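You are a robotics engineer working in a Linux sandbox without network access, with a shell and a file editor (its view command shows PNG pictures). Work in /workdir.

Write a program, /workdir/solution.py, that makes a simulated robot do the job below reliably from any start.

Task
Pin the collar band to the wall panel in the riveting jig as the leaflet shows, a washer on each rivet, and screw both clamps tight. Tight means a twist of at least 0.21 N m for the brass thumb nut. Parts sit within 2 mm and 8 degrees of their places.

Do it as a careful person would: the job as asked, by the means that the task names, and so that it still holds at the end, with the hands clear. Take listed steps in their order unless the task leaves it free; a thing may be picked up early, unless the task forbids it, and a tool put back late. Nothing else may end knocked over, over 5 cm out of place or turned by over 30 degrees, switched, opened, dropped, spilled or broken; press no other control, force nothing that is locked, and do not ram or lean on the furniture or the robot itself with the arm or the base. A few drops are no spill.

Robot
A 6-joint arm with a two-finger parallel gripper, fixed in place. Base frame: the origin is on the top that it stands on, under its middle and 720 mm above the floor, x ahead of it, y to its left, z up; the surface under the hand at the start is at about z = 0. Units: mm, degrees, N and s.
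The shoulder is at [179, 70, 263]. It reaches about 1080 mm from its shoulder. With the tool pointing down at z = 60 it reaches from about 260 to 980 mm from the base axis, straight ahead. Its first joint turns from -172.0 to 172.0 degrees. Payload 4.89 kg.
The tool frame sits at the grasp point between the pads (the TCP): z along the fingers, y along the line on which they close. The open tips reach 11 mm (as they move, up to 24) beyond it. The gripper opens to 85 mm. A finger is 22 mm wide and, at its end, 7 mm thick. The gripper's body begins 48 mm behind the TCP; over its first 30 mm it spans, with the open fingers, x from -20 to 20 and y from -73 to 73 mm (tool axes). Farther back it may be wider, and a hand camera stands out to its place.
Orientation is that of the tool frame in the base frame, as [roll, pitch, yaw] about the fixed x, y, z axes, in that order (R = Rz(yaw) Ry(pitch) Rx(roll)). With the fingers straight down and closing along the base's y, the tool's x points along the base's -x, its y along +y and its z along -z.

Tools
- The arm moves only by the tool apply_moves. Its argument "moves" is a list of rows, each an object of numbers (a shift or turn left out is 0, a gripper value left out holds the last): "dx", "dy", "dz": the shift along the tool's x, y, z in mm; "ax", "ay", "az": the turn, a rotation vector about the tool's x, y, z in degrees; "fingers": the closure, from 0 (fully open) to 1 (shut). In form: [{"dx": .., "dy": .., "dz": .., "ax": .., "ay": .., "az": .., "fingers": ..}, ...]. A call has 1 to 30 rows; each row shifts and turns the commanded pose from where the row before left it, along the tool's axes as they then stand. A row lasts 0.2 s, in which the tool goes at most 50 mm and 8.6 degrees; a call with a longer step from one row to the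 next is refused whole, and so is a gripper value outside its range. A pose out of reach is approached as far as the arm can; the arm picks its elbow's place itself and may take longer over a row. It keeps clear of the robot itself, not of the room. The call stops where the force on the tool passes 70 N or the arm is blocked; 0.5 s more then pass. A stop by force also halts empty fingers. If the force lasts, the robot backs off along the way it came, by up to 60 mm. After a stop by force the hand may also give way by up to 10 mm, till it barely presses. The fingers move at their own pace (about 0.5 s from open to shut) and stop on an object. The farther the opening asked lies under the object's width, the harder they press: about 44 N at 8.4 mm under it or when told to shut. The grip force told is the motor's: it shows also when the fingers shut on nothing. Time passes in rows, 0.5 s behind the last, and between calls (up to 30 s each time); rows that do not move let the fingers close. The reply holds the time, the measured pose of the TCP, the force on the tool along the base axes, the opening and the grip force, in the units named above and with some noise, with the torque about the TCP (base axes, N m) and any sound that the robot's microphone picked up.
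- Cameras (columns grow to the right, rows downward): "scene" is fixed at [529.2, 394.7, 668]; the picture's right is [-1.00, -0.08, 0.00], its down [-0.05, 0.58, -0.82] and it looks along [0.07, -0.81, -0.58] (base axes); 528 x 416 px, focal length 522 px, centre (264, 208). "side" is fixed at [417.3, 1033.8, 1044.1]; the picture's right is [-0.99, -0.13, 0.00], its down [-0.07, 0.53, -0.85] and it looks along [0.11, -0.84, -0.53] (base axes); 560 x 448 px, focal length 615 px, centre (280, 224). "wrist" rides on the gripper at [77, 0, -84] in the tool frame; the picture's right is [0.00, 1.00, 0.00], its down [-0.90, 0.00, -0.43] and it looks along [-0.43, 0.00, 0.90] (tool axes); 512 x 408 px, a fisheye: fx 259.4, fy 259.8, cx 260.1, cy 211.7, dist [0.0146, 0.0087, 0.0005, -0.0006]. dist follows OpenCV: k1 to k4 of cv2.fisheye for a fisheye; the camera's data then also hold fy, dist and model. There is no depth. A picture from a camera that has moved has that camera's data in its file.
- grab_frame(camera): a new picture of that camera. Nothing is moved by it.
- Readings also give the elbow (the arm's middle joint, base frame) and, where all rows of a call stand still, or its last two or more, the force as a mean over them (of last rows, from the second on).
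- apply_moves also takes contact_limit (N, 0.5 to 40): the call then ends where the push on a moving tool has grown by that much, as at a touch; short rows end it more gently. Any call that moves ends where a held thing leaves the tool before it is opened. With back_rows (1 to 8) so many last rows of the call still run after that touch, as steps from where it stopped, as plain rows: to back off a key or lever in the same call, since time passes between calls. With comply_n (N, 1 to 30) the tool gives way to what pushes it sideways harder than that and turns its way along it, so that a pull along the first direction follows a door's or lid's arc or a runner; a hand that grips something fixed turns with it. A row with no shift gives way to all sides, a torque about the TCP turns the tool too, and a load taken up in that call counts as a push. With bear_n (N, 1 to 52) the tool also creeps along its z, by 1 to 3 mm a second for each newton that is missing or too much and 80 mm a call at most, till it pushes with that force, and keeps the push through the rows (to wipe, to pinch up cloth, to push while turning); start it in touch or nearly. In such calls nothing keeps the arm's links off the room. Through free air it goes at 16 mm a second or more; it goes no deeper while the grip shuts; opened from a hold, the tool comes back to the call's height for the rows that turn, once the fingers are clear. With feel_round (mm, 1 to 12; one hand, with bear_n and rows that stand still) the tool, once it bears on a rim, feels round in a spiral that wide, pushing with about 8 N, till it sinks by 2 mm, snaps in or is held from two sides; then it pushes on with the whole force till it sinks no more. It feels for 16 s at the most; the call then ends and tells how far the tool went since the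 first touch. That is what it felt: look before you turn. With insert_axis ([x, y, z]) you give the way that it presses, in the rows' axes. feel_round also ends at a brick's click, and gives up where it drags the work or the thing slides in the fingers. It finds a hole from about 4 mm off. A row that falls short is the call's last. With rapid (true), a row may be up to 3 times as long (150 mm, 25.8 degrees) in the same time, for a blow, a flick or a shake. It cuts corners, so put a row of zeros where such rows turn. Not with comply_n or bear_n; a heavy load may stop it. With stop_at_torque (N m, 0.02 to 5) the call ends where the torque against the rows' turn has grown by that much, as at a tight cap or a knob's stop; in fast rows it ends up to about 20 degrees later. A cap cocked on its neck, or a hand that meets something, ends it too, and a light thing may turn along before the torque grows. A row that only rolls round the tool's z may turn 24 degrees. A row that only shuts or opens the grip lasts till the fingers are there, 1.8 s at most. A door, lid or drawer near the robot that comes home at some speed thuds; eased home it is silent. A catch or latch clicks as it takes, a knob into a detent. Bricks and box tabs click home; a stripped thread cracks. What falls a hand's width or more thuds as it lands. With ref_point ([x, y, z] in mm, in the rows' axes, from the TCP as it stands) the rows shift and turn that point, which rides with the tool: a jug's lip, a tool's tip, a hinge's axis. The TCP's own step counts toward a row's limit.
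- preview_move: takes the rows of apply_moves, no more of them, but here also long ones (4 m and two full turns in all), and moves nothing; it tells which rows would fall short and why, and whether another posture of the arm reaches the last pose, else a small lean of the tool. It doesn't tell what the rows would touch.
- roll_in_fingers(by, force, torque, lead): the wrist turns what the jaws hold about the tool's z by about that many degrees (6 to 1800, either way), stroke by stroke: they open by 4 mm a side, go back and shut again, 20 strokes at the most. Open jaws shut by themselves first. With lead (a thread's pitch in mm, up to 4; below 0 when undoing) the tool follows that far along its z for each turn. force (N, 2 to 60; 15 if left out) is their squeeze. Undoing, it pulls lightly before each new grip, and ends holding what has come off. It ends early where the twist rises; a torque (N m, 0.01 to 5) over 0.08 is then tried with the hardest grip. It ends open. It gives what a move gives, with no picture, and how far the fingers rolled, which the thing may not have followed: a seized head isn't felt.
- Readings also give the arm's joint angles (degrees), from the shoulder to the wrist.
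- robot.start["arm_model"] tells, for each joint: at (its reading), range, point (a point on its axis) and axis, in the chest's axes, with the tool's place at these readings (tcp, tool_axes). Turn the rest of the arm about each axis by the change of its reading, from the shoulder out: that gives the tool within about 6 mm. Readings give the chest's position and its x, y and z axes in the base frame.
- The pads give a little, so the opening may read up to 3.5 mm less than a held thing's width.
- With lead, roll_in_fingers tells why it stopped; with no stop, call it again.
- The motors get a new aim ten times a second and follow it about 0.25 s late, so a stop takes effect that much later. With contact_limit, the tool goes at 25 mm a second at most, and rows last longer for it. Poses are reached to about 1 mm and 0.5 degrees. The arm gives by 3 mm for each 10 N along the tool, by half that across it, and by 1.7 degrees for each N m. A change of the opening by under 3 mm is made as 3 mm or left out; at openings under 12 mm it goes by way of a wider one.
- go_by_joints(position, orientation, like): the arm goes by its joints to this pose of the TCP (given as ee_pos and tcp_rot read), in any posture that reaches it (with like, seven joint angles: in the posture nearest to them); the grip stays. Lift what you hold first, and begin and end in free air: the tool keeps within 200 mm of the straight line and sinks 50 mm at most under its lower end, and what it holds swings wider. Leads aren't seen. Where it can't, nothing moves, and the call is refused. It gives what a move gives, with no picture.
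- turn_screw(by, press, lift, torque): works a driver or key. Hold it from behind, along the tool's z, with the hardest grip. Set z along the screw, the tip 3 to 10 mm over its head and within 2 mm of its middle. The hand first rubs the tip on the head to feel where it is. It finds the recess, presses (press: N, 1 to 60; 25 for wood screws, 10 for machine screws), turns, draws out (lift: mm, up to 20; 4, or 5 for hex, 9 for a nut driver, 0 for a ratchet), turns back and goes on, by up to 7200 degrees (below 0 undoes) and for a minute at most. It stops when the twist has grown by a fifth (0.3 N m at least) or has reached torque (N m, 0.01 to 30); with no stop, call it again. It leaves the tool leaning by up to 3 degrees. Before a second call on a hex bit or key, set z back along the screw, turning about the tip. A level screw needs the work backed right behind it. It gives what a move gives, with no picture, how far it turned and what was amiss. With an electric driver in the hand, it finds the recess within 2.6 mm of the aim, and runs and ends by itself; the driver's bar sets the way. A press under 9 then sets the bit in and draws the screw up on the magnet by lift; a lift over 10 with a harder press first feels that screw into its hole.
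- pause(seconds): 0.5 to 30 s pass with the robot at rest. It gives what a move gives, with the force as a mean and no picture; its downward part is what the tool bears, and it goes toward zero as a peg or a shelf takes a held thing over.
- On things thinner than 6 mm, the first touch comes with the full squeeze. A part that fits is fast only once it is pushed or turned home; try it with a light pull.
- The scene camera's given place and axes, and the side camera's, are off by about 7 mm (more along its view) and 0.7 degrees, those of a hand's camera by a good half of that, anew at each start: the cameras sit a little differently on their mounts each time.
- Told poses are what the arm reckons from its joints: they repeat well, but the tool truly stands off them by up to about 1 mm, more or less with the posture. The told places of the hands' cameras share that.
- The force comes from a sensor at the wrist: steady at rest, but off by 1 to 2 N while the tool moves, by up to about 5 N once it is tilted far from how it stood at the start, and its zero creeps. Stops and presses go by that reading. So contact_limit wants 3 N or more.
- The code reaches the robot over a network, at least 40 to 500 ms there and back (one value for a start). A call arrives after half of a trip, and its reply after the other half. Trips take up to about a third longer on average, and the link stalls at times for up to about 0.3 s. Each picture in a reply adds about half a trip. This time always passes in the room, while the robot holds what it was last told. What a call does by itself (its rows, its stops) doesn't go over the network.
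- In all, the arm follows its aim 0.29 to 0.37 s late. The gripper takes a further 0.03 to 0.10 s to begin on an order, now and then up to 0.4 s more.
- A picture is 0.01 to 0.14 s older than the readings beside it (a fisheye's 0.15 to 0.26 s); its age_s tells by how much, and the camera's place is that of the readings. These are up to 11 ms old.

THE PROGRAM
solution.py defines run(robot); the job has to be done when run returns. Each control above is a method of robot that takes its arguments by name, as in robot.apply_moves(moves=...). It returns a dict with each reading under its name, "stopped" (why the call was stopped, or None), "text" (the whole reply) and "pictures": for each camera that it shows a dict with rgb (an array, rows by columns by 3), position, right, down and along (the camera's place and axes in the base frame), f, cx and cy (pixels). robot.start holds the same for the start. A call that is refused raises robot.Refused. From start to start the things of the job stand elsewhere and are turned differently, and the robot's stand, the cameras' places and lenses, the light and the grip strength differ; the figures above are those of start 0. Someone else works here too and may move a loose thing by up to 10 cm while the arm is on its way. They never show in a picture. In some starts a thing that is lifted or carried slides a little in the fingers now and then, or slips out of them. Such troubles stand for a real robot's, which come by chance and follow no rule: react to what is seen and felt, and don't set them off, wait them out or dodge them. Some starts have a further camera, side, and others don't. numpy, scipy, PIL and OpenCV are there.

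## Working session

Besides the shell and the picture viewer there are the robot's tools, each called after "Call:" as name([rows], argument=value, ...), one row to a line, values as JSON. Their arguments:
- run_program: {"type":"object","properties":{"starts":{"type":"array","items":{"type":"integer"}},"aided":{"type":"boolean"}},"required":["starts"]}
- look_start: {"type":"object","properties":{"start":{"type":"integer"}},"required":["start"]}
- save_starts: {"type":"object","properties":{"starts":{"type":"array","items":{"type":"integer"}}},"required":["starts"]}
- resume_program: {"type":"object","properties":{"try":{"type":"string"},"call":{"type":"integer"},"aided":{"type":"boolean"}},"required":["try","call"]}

Start 0 reads:
time: 0.0
ee_pos: [454.7, -410.3, 327.4]
tcp_rot: [180.0, 0.0, -179.8]
contact_force: [0.0, 0.0, 0.0]
torque: [0.0, 0.0, 0.0]
finger_gap: 85.2
grasp_force: 0.0
joint angles: [-59.7, 10.5, 0.0, 96.0, 106.5, 90.0, -59.9]
elbow: [104.9, -63.1, 681.0]
chest position: [-0.0, -0.1, 263.1]
chest axes: [[1.0, 0.0004, 0.0], [-0.0004, 1.0, 0.0], [0.0, 0.0, 1.0]]
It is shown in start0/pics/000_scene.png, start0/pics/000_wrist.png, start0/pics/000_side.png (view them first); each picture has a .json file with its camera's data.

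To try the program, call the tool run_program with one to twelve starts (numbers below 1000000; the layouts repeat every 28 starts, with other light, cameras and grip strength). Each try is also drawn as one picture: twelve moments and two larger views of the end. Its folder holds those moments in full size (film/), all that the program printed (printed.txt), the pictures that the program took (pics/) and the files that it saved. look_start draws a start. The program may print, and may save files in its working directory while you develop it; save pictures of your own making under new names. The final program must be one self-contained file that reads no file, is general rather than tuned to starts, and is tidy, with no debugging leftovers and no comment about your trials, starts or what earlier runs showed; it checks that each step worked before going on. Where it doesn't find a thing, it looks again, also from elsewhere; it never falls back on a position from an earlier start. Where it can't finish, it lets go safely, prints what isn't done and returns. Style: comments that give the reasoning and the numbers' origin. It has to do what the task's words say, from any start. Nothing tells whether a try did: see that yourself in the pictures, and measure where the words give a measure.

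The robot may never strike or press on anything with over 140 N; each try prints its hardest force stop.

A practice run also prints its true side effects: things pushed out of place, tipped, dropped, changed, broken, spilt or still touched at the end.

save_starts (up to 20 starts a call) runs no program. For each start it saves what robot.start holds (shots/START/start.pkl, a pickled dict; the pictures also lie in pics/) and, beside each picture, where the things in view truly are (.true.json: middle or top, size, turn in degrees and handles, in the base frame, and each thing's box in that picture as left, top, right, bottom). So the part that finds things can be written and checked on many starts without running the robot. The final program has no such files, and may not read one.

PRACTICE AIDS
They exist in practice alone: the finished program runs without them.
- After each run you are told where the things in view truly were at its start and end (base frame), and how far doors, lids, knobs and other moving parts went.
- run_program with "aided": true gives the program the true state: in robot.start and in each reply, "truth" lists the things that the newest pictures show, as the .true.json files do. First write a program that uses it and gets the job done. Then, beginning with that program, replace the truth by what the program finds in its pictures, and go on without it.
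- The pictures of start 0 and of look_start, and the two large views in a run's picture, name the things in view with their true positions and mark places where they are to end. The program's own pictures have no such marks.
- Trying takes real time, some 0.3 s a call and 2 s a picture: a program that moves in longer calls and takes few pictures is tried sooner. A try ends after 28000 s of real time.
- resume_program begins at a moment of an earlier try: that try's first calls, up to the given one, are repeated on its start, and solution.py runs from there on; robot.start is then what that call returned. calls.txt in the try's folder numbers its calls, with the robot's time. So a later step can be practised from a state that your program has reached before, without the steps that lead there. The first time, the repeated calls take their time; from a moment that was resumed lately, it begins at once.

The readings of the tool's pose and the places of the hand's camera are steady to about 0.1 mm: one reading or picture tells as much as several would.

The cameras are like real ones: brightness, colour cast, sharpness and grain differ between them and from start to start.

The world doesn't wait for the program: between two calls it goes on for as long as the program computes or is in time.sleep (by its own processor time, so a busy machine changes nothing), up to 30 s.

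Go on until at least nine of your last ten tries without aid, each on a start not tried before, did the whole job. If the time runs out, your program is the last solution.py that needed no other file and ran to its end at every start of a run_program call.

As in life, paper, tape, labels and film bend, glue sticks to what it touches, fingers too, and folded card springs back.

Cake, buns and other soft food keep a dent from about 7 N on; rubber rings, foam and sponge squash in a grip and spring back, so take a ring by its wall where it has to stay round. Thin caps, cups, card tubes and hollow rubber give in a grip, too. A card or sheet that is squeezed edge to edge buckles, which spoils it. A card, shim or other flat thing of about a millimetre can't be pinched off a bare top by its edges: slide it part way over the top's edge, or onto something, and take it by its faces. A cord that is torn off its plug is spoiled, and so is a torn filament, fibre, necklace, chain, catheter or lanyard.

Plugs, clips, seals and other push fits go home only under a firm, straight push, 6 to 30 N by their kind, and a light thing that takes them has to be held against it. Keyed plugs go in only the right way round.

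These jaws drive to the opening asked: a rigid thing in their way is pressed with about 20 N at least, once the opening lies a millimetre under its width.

```bash
cd /workdir; ls -laR . | head -50; nproc; free -g; python3 -c "import numpy, scipy, cv2, PIL; print(numpy.__version__, scipy.__version__, cv2.__version__, PIL.__version__)"; cat start0/pics/*.json
```

```text
.:
total 16
drwxr-xr-x  4 agent agent 4096 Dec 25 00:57 .
drwxr-xr-x 22 root  root  4096 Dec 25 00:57 ..
drwxr-xr-x  2 agent agent 4096 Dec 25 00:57 pics
drwxr-xr-x  3 agent agent 4096 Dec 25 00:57 start0

./pics:
total 8
drwxr-xr-x 2 agent agent 4096 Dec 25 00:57 .
drwxr-xr-x 4 agent agent 4096 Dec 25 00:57 ..

./start0:
total 12
drwxr-xr-x 3 agent agent 4096 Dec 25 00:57 .
drwxr-xr-x 4 agent agent 4096 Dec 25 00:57 ..
drwxr-xr-x 2 agent agent 4096 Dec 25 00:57 pics

./start0/pics:
total 1064
drwxr-xr-x 2 agent agent   4096 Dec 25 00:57 .
drwxr-xr-x 3 agent agent   4096 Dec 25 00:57 ..
-rw-r--r-- 1 agent agent    195 Jan  1  1970 000_scene.json
-rw-r--r-- 1 agent agent 356572 Jan  1  1970 000_scene.png
-rw-r--r-- 1 agent agent    198 Jan  1  1970 000_side.json
-rw-r--r-- 1 agent agent 359375 Jan  1  1970 000_side.png
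-rw-r--r-- 1 agent agent    269 Jan  1  1970 000_wrist.json
-rw-r--r-- 1 agent agent 345770 Jan  1  1970 000_wrist.png
2
               total        used        free      shared  buff/cache   available
Mem:               3           0           3           0           0           3
Swap:              0           0           0
2.3.5 1.16.1 4.12.0 12.3.0
{"position": [529.2, 394.7, 668.0], "right": [-0.9966, -0.0825, 0.0], "down": [-0.0477, 0.5764, -0.8157], "along": [0.0673, -0.813, -0.5784], "f": 521.5, "cx": 264.0, "cy": 208.0, "age_s": 0.096}{"position": [417.3, 1033.8, 1044.1], "right": [-0.9913, -0.1319, 0.0], "down": [-0.0705, 0.5294, -0.8454], "along": [0.1116, -0.8381, -0.5341], "f": 615.4, "cx": 280.0, "cy": 224.0, "age_s": 0.061}{"position": [377.3, -410.6, 411.9], "right": [-0.0037, 1.0, 0.0001], "down": [0.9031, 0.0033, 0.4294], "along": [0.4294, 0.0017, -0.9031], "f": 259.4, "cx": 260.1, "cy": 211.7, "fy": 259.8, "dist": [0.0146, 0.0087, 0.0005, -0.0006], "model": "fisheye", "age_s": 0.181}
```

View /workdir/start0/pics/000_scene.png

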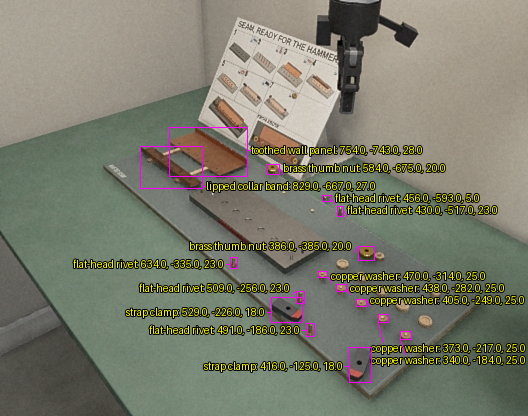

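View /workdir/start0/pics/000_wrist.png

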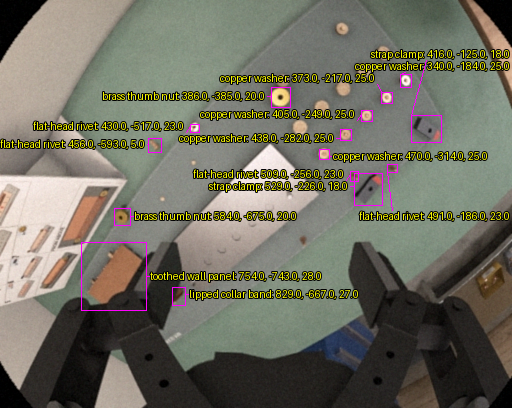

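View /workdir/start0/pics/000_side.png

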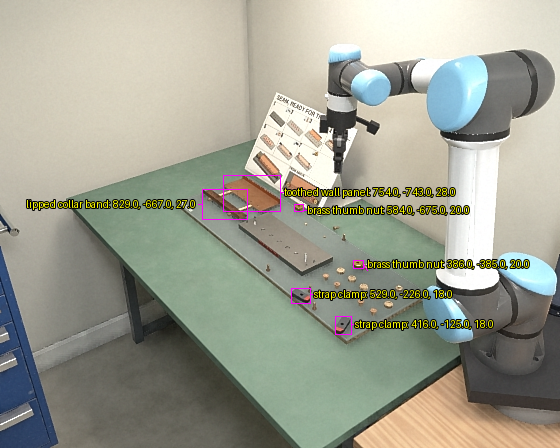

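Call:
save_starts(starts=[0,1,2,3,4,5,6,7,8,9,10,11,12,13,14,15,16,17,18,19])

```text
shots/0: start.pkl, pics/000_scene.true.json, pics/000_wrist.true.json, pics/000_side.true.json
shots/1: start.pkl, pics/000_scene.true.json, pics/000_wrist.true.json, pics/000_side.true.json
shots/2: start.pkl, pics/000_scene.true.json, pics/000_wrist.true.json, pics/000_side.true.json
shots/3: start.pkl, pics/000_scene.true.json, pics/000_wrist.true.json, pics/000_side.true.json
shots/4: start.pkl, pics/000_scene.true.json, pics/000_wrist.true.json, pics/000_side.true.json
shots/5: start.pkl, pics/000_scene.true.json, pics/000_wrist.true.json, pics/000_side.true.json
shots/6: start.pkl, pics/000_scene.true.json, pics/000_wrist.true.json, pics/000_side.true.json
shots/7: start.pkl, pics/000_scene.true.json, pics/000_wrist.true.json, pics/000_side.true.json
shots/8: start.pkl, pics/000_scene.true.json, pics/000_wrist.true.json, pics/000_side.true.json
shots/9: start.pkl, pics/000_scene.true.json, pics/000_wrist.true.json, pics/000_side.true.json
shots/10: start.pkl, pics/000_scene.true.json, pics/000_wrist.true.json, pics/000_side.true.json
shots/11: start.pkl, pics/000_scene.true.json, pics/000_wrist.true.json, pics/000_side.true.json
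shots/12: start.pkl, pics/000_scene.true.json, pics/000_wrist.true.json, pics/000_side.true.json
shots/13: start.pkl, pics/000_scene.true.json, pics/000_wrist.true.json, pics/000_side.true.json
shots/14: start.pkl, pics/000_scene.true.json, pics/000_wrist.true.json, pics/000_side.true.json
shots/15: start.pkl, pics/000_scene.true.json, pics/000_wrist.true.json, pics/000_side.true.json
shots/16: start.pkl, pics/000_scene.true.json, pics/000_wrist.true.json, pics/000_side.true.json
shots/17: start.pkl, pics/000_scene.true.json, pics/000_wrist.true.json, pics/000_side.true.json
shots/18: start.pkl, pics/000_scene.true.json, pics/000_wrist.true.json, pics/000_side.true.json
shots/19: start.pkl, pics/000_scene.true.json, pics/000_wrist.true.json, pics/000_side.true.json
```

Call:
save_starts(starts=[20,21,22,23,24,25,26,27])

```text
shots/20: start.pkl, pics/000_scene.true.json, pics/000_wrist.true.json, pics/000_side.true.json
shots/21: start.pkl, pics/000_scene.true.json, pics/000_wrist.true.json, pics/000_side.true.json
shots/22: start.pkl, pics/000_scene.true.json, pics/000_wrist.true.json, pics/000_side.true.json
shots/23: start.pkl, pics/000_scene.true.json, pics/000_wrist.true.json, pics/000_side.true.json
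shots/24: start.pkl, pics/000_scene.true.json, pics/000_wrist.true.json, pics/000_side.true.json
shots/25: start.pkl, pics/000_scene.true.json, pics/000_wrist.true.json, pics/000_side.true.json
shots/26: start.pkl, pics/000_scene.true.json, pics/000_wrist.true.json, pics/000_side.true.json
shots/27: start.pkl, pics/000_scene.true.json, pics/000_wrist.true.json, pics/000_side.true.json
```

```bash
cd /workdir; ls shots/0 shots/0/pics; python3 - <<'E'
import json,pickle
for c in ['scene','wrist','side']:
    print(c)
    d=json.load(open(f'shots/0/pics/000_{c}.true.json'))
    if isinstance(d,list):
        for t in d: print(t)
    else: print(d)
s=pickle.load(open('shots/0/start.pkl','rb'))
for k,v in s.items():
    if k!='pictures': print(k,v)
print({k:{a:(b if a!='rgb' else b.shape) for a,b in v.items()} for k,v in s['pictures'].items()})
E
```

```text
shots/0:
pics
start.pkl

shots/0/pics:
000_scene.json
000_scene.png
000_scene.true.json
000_side.json
000_side.png
000_side.true.json
000_wrist.json
000_wrist.png
000_wrist.true.json
scene
{'time_s': 0.0, 'things': [{'name': 'toothed wall panel', 'centre': [754.0, -743.0, 28.0], 'size': [220.0, 83.0, 16.0], 'yaw': 135.0, 'tilt': 0, 'foot_top_z': [20.0, 37.0], 'box': [169, 127, 247, 176]}, {'name': 'lipped collar band', 'centre': [829.0, -667.0, 27.0], 'size': [220.0, 34.0, 14.0], 'yaw': 135.0, 'tilt': 0, 'foot_top_z': [20.0, 34.0], 'box': [140, 146, 202, 188]}, {'name': 'flat-head rivet', 'centre': [509.0, -256.0, 23.0], 'size': [12.0, 12.0, 21.0], 'yaw': 154.0, 'tilt': 0, 'foot_top_z': [12.0, 33.0], 'box': [296, 291, 304, 303]}, {'name': 'copper washer', 'centre': [470.0, -314.0, 25.0], 'size': [17.0, 17.0, 2.0], 'yaw': 135.0, 'tilt': 0, 'foot_top_z': [24.0, 26.0], 'box': [318, 271, 327, 277]}, {'name': 'flat-head rivet',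 'centre': [456.0, -593.0, 5.0], 'size': [12.0, 12.0, 21.0], 'yaw': 166.0, 'tilt': 100, 'foot_top_z': [-5.0, 14.0], 'box': [322, 195, 331, 201]}, {'name': 'copper washer', 'centre': [438.0, -282.0, 25.0], 'size': [17.0, 17.0, 2.0], 'yaw': 135.0, 'tilt': 0, 'foot_top_z': [24.0, 26.0], 'box': [336, 284, 346, 291]}, {'name': 'flat-head rivet', 'centre': [634.0, -335.0, 23.0], 'size': [12.0, 12.0, 21.0], 'yaw': -86.0, 'tilt': 0, 'foot_top_z': [12.0, 33.0], 'box': [230, 257, 237, 268]}, {'name': 'copper washer', 'centre': [405.0, -249.0, 25.0], 'size': [17.0, 17.0, 2.0], 'yaw': 135.0, 'tilt': 0, 'foot_top_z': [24.0, 26.0], 'box': [356, 299, 366, 306]}, {'name': 'flat-head rivet', 'centre': [430.0, -517.0, 23.0], 'size': [12.0, 12.0, 21.0], 'yaw': 1.0, 'tilt': 0, 'foot_top_z': [12.0, 33.0], 'box': [337, 206, 343, 216]}, {'name': 'copper washer', 'centre': [373.0, -217.0, 25.0], 'size': [17.0, 17.0, 2.0], 'yaw': 135.0, 'tilt': 0, 'foot_top_z': [24.0, 26.0], 'box': [378, 314, 388, 322]}, {'name': 'flat-head rivet', 'centre': [491.0, -186.0, 23.0], 'size': [12.0, 12.0, 21.0], 'yaw': 148.0, 'tilt': 0, 'foot_top_z': [12.0, 33.0], 'box': [306, 323, 314, 336]}, {'name': 'copper washer', 'centre': [340.0, -184.0, 25.0], 'size': [17.0, 17.0, 2.0], 'yaw': 135.0, 'tilt': 0, 'foot_top_z': [24.0, 26.0], 'box': [400, 331, 411, 339]}, {'name': 'strap clamp', 'centre': [529.0, -226.0, 18.0], 'size': [52.0, 22.0, 14.0], 'yaw': -34.0, 'tilt': 3, 'foot_top_z': [10.0, 26.0], 'box': [271, 297, 302, 322]}, {'name': 'strap clamp', 'centre': [416.0, -125.0, 18.0], 'size': [52.0, 22.0, 14.0], 'yaw': -111.0, 'tilt': 3, 'foot_top_z': [10.0, 26.0], 'box': [349, 347, 371, 382]}, {'name': 'brass thumb nut', 'centre': [386.0, -385.0, 20.0], 'size': [28.0, 28.0, 15.0], 'yaw': -38.0, 'tilt': 0, 'foot_top_z':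 [12.0, 27.0], 'box': [358, 246, 374, 260]}, {'name': 'brass thumb nut', 'centre': [584.0, -675.0, 20.0], 'size': [28.0, 28.0, 15.0], 'yaw': 26.0, 'tilt': 0, 'foot_top_z': [12.0, 27.0], 'box': [267, 164, 279, 174]}]}
wrist
{'time_s': 0.0, 'things': [{'name': 'toothed wall panel', 'centre': [754.0, -743.0, 28.0], 'size': [220.0, 83.0, 16.0], 'yaw': 135.0, 'tilt': 0, 'foot_top_z': [20.0, 37.0], 'box': [81, 242, 146, 310]}, {'name': 'lipped collar band', 'centre': [829.0, -667.0, 27.0], 'size': [220.0, 34.0, 14.0], 'yaw': 135.0, 'tilt': 0, 'foot_top_z': [20.0, 34.0], 'box': [172, 287, 185, 305]}, {'name': 'flat-head rivet', 'centre': [509.0, -256.0, 23.0], 'size': [12.0, 12.0, 21.0], 'yaw': 154.0, 'tilt': 0, 'foot_top_z': [12.0, 33.0], 'box': [350, 171, 358, 181]}, {'name': 'copper washer', 'centre': [470.0, -314.0, 25.0], 'size': [17.0, 17.0, 2.0], 'yaw': 135.0, 'tilt': 0, 'foot_top_z': [24.0, 26.0], 'box': [319, 149, 329, 159]}, {'name': 'flat-head rivet', 'centre': [456.0, -593.0, 5.0], 'size': [12.0, 12.0, 21.0], 'yaw': 166.0, 'tilt': 100, 'foot_top_z': [-5.0, 14.0], 'box': [148, 138, 161, 152]}, {'name': 'copper washer', 'centre': [438.0, -282.0, 25.0], 'size': [17.0, 17.0, 2.0], 'yaw': 135.0, 'tilt': 0, 'foot_top_z': [24.0, 26.0], 'box': [340, 129, 351, 140]}, {'name': 'flat-head rivet', 'centre': [634.0, -335.0, 23.0], 'size': [12.0, 12.0, 21.0], 'yaw': -86.0, 'tilt': 0, 'foot_top_z': [12.0, 33.0]}, {'name': 'copper washer', 'centre': [405.0, -249.0, 25.0], 'size': [17.0, 17.0, 2.0], 'yaw': 135.0, 'tilt': 0, 'foot_top_z': [24.0, 26.0], 'box': [361, 110, 372, 121]}, {'name': 'flat-head rivet', 'centre': [430.0, -517.0, 23.0], 'size': [12.0, 12.0, 21.0], 'yaw': 1.0, 'tilt': 0, 'foot_top_z': [12.0, 33.0], 'box': [190, 124, 199, 132]}, {'name': 'copper washer', 'centre':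 [373.0, -217.0, 25.0], 'size': [17.0, 17.0, 2.0], 'yaw': 135.0, 'tilt': 0, 'foot_top_z': [24.0, 26.0], 'box': [381, 92, 392, 103]}, {'name': 'flat-head rivet', 'centre': [491.0, -186.0, 23.0], 'size': [12.0, 12.0, 21.0], 'yaw': 148.0, 'tilt': 0, 'foot_top_z': [12.0, 33.0], 'box': [387, 164, 397, 172]}, {'name': 'copper washer', 'centre': [340.0, -184.0, 25.0], 'size': [17.0, 17.0, 2.0], 'yaw': 135.0, 'tilt': 0, 'foot_top_z': [24.0, 26.0], 'box': [400, 74, 411, 87]}, {'name': 'strap clamp', 'centre': [529.0, -226.0, 18.0], 'size': [52.0, 22.0, 14.0], 'yaw': -34.0, 'tilt': 3, 'foot_top_z': [10.0, 26.0], 'box': [354, 173, 382, 205]}, {'name': 'strap clamp', 'centre': [416.0, -125.0, 18.0], 'size': [52.0, 22.0, 14.0], 'yaw': -111.0, 'tilt': 3, 'foot_top_z': [10.0, 26.0], 'box': [411, 115, 441, 142]}, {'name': 'brass thumb nut', 'centre': [386.0, -385.0, 20.0], 'size': [28.0, 28.0, 15.0], 'yaw': -38.0, 'tilt': 0, 'foot_top_z': [12.0, 27.0], 'box': [271, 87, 290, 107]}, {'name': 'brass thumb nut', 'centre': [584.0, -675.0, 20.0], 'size': [28.0, 28.0, 15.0], 'yaw': 26.0, 'tilt': 0, 'foot_top_z': [12.0, 27.0], 'box': [114, 208, 130, 225]}]}
side
{'time_s': 0.0, 'things': [{'name': 'toothed wall panel', 'centre': [754.0, -743.0, 28.0], 'size': [220.0, 83.0, 16.0], 'yaw': 135.0, 'tilt': 0, 'foot_top_z': [20.0, 37.0], 'box': [223, 175, 280, 211]}, {'name': 'lipped collar band', 'centre': [829.0, -667.0, 27.0], 'size': [220.0, 34.0, 14.0], 'yaw': 135.0, 'tilt': 0, 'foot_top_z': [20.0, 34.0], 'box': [202, 189, 247, 219]}, {'name': 'flat-head rivet', 'centre': [509.0, -256.0, 23.0], 'size': [12.0, 12.0, 21.0], 'yaw': 154.0, 'tilt': 0, 'foot_top_z': [12.0, 33.0]}, {'name': 'copper washer', 'centre': [470.0, -314.0, 25.0], 'size': [17.0, 17.0, 2.0], 'yaw': 135.0, 'tilt': 0, 'foot_top_z':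 [24.0, 26.0]}, {'name': 'flat-head rivet', 'centre': [456.0, -593.0, 5.0], 'size': [12.0, 12.0, 21.0], 'yaw': 166.0, 'tilt': 100, 'foot_top_z': [-5.0, 14.0]}, {'name': 'copper washer', 'centre': [438.0, -282.0, 25.0], 'size': [17.0, 17.0, 2.0], 'yaw': 135.0, 'tilt': 0, 'foot_top_z': [24.0, 26.0]}, {'name': 'flat-head rivet', 'centre': [634.0, -335.0, 23.0], 'size': [12.0, 12.0, 21.0], 'yaw': -86.0, 'tilt': 0, 'foot_top_z': [12.0, 33.0]}, {'name': 'copper washer', 'centre': [405.0, -249.0, 25.0], 'size': [17.0, 17.0, 2.0], 'yaw': 135.0, 'tilt': 0, 'foot_top_z': [24.0, 26.0]}, {'name': 'flat-head rivet', 'centre': [430.0, -517.0, 23.0], 'size': [12.0, 12.0, 21.0], 'yaw': 1.0, 'tilt': 0, 'foot_top_z': [12.0, 33.0]}, {'name': 'copper washer', 'centre': [373.0, -217.0, 25.0], 'size': [17.0, 17.0, 2.0], 'yaw': 135.0, 'tilt': 0, 'foot_top_z': [24.0, 26.0]}, {'name': 'flat-head rivet', 'centre': [491.0, -186.0, 23.0], 'size': [12.0, 12.0, 21.0], 'yaw': 148.0, 'tilt': 0, 'foot_top_z': [12.0, 33.0]}, {'name': 'copper washer', 'centre': [340.0, -184.0, 25.0], 'size': [17.0, 17.0, 2.0], 'yaw': 135.0, 'tilt': 0, 'foot_top_z': [24.0, 26.0]}, {'name': 'strap clamp', 'centre': [529.0, -226.0, 18.0], 'size': [52.0, 22.0, 14.0], 'yaw': -34.0, 'tilt': 3, 'foot_top_z': [10.0, 26.0], 'box': [291, 288, 310, 303]}, {'name': 'strap clamp', 'centre': [416.0, -125.0, 18.0], 'size': [52.0, 22.0, 14.0], 'yaw': -111.0, 'tilt': 3, 'foot_top_z': [10.0, 26.0], 'box': [335, 316, 351, 334]}, {'name': 'brass thumb nut', 'centre': [386.0, -385.0, 20.0], 'size': [28.0, 28.0, 15.0], 'yaw': -38.0, 'tilt': 0, 'foot_top_z': [12.0, 27.0], 'box': [353, 260, 363, 268]}, {'name': 'brass thumb nut', 'centre': [584.0, -675.0, 20.0], 'size': [28.0, 28.0, 15.0], 'yaw': 26.0, 'tilt': 0, 'foot_top_z': [12.0, 27.0], 'box':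 [294, 204, 303, 211]}]}
stopped None
text time: 0.0
ee_pos: [454.7, -410.3, 327.4]
tcp_rot: [180.0, 0.0, -179.8]
contact_force: [0.0, 0.0, 0.0]
torque: [0.0, 0.0, 0.0]
finger_gap: 85.2
grasp_force: 0.0
joint angles: [-59.7, 10.5, 0.0, 96.0, 106.5, 90.0, -59.9]
elbow: [104.9, -63.1, 681.0]
chest position: [-0.0, -0.1, 263.1]
chest axes: [[1.0, 0.0004, 0.0], [-0.0004, 1.0, 0.0], [0.0, 0.0, 1.0]]
time 0.0
ee_pos [454.7, -410.3, 327.4]
tcp_rot [180.0, 0.0, -179.8]
contact_force [0.0, 0.0, 0.0]
torque [0.0, 0.0, 0.0]
finger_gap 85.2
grasp_force 0.0
joint angles [-59.7, 10.5, 0.0, 96.0, 106.5, 90.0, -59.9]
elbow [104.9, -63.1, 681.0]
chest position [-0.0, -0.1, 263.1]
chest axes [[1.0, 0.0004, 0.0], [-0.0004, 1.0, 0.0], [0.0, 0.0, 1.0]]
arm_model {'at': [-59.74, 10.5, 0.0, 95.99, 106.51, 90.02, -59.94], 'range': [[-170.0, 170.0], [-95.0, 112.0], [0.0, 0.0], [2.0, 164.0], [-66.0, 273.0], [-170.0, 170.0], [-175.0, 175.0]], 'point': [[60.0, 0.0, 0.0], [179.2, 69.5, 0.0], [179.2, 69.5, 0.0], [105.1, -63.3, 417.9], [294.5, -388.0, 306.7], [404.2, -324.0, 306.7], [454.6, -410.4, 206.7]], 'axis': [[0.0, 0.0, 1.0], [0.8637, 0.504, 0.0], [0.0, 0.0, 0.0], [0.8637, 0.504, 0.0], [-0.8637, -0.504, 0.0], [-0.504, 0.8637, -0.0005], [-0.0001, -0.0006, -1.0]], 'slides': [False, False, False, False, False, False, False], 'tcp': [454.6, -410.5, 64.7], 'tool_axes': [[-1.0, -0.0035, 0.0001], [-0.0035, 1.0, -0.0006], [-0.0001, -0.0006, -1.0]]}
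{'scene': {'position': array([529.2, 394.7, 668. ]), 'right': array([-0.9966, -0.0825,  0.    ]), 'down': array([-0.0477,  0.5764, -0.8157]), 'along': array([ 0.0673, -0.813 , -0.5784]), 'f': 521.5, 'cx': 264.0, 'cy': 208.0, 'age_s': 0.096, 'rgb': (416, 528, 3)}, 'wrist': {'position': array([ 377.3, -410.6,  411.9]), 'right': array([-3.7e-03,  1.0e+00,  1.0e-04]), 'down': array([0.9031, 0.0033, 0.4294]), 'along': array([ 0.4294,  0.0017, -0.9031]), 'f': 259.4, 'cx': 260.1, 'cy': 211.7, 'fy': 259.8, 'dist': array([ 0.0146,  0.0087,  0.0005, -0.0006]), 'model': 'fisheye', 'age_s': 0.181, 'rgb': (408, 512, 3)}, 'side': {'position': array([ 417.3, 1033.8, 1044.1]), 'right': array([-0.9913, -0.1319,  0.    ]), 'down': array([-0.0705,  0.5294, -0.8454]), 'along': array([ 0.1116, -0.8381, -0.5341]), 'f': 615.4, 'cx': 280.0, 'cy': 224.0, 'age_s': 0.061, 'rgb': (448, 560, 3)}}
```

```bash
cd /workdir; mkdir -p v; python3 - <<'E'
import cv2,numpy as np
im=cv2.imread('shots/0/pics/000_scene.png')
cv2.imwrite('v/a.png',cv2.resize(im,None,fx=3,fy=3,interpolation=cv2.INTER_CUBIC))
ims=[cv2.resize(cv2.imread(f'shots/{i}/pics/000_scene.png'),(528,416)) for i in range(12)]
cv2.imwrite('v/b.png',np.vstack([np.hstack(ims[i*4:i*4+4]) for i in range(3)]))
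E
```

```text
(no output)
```

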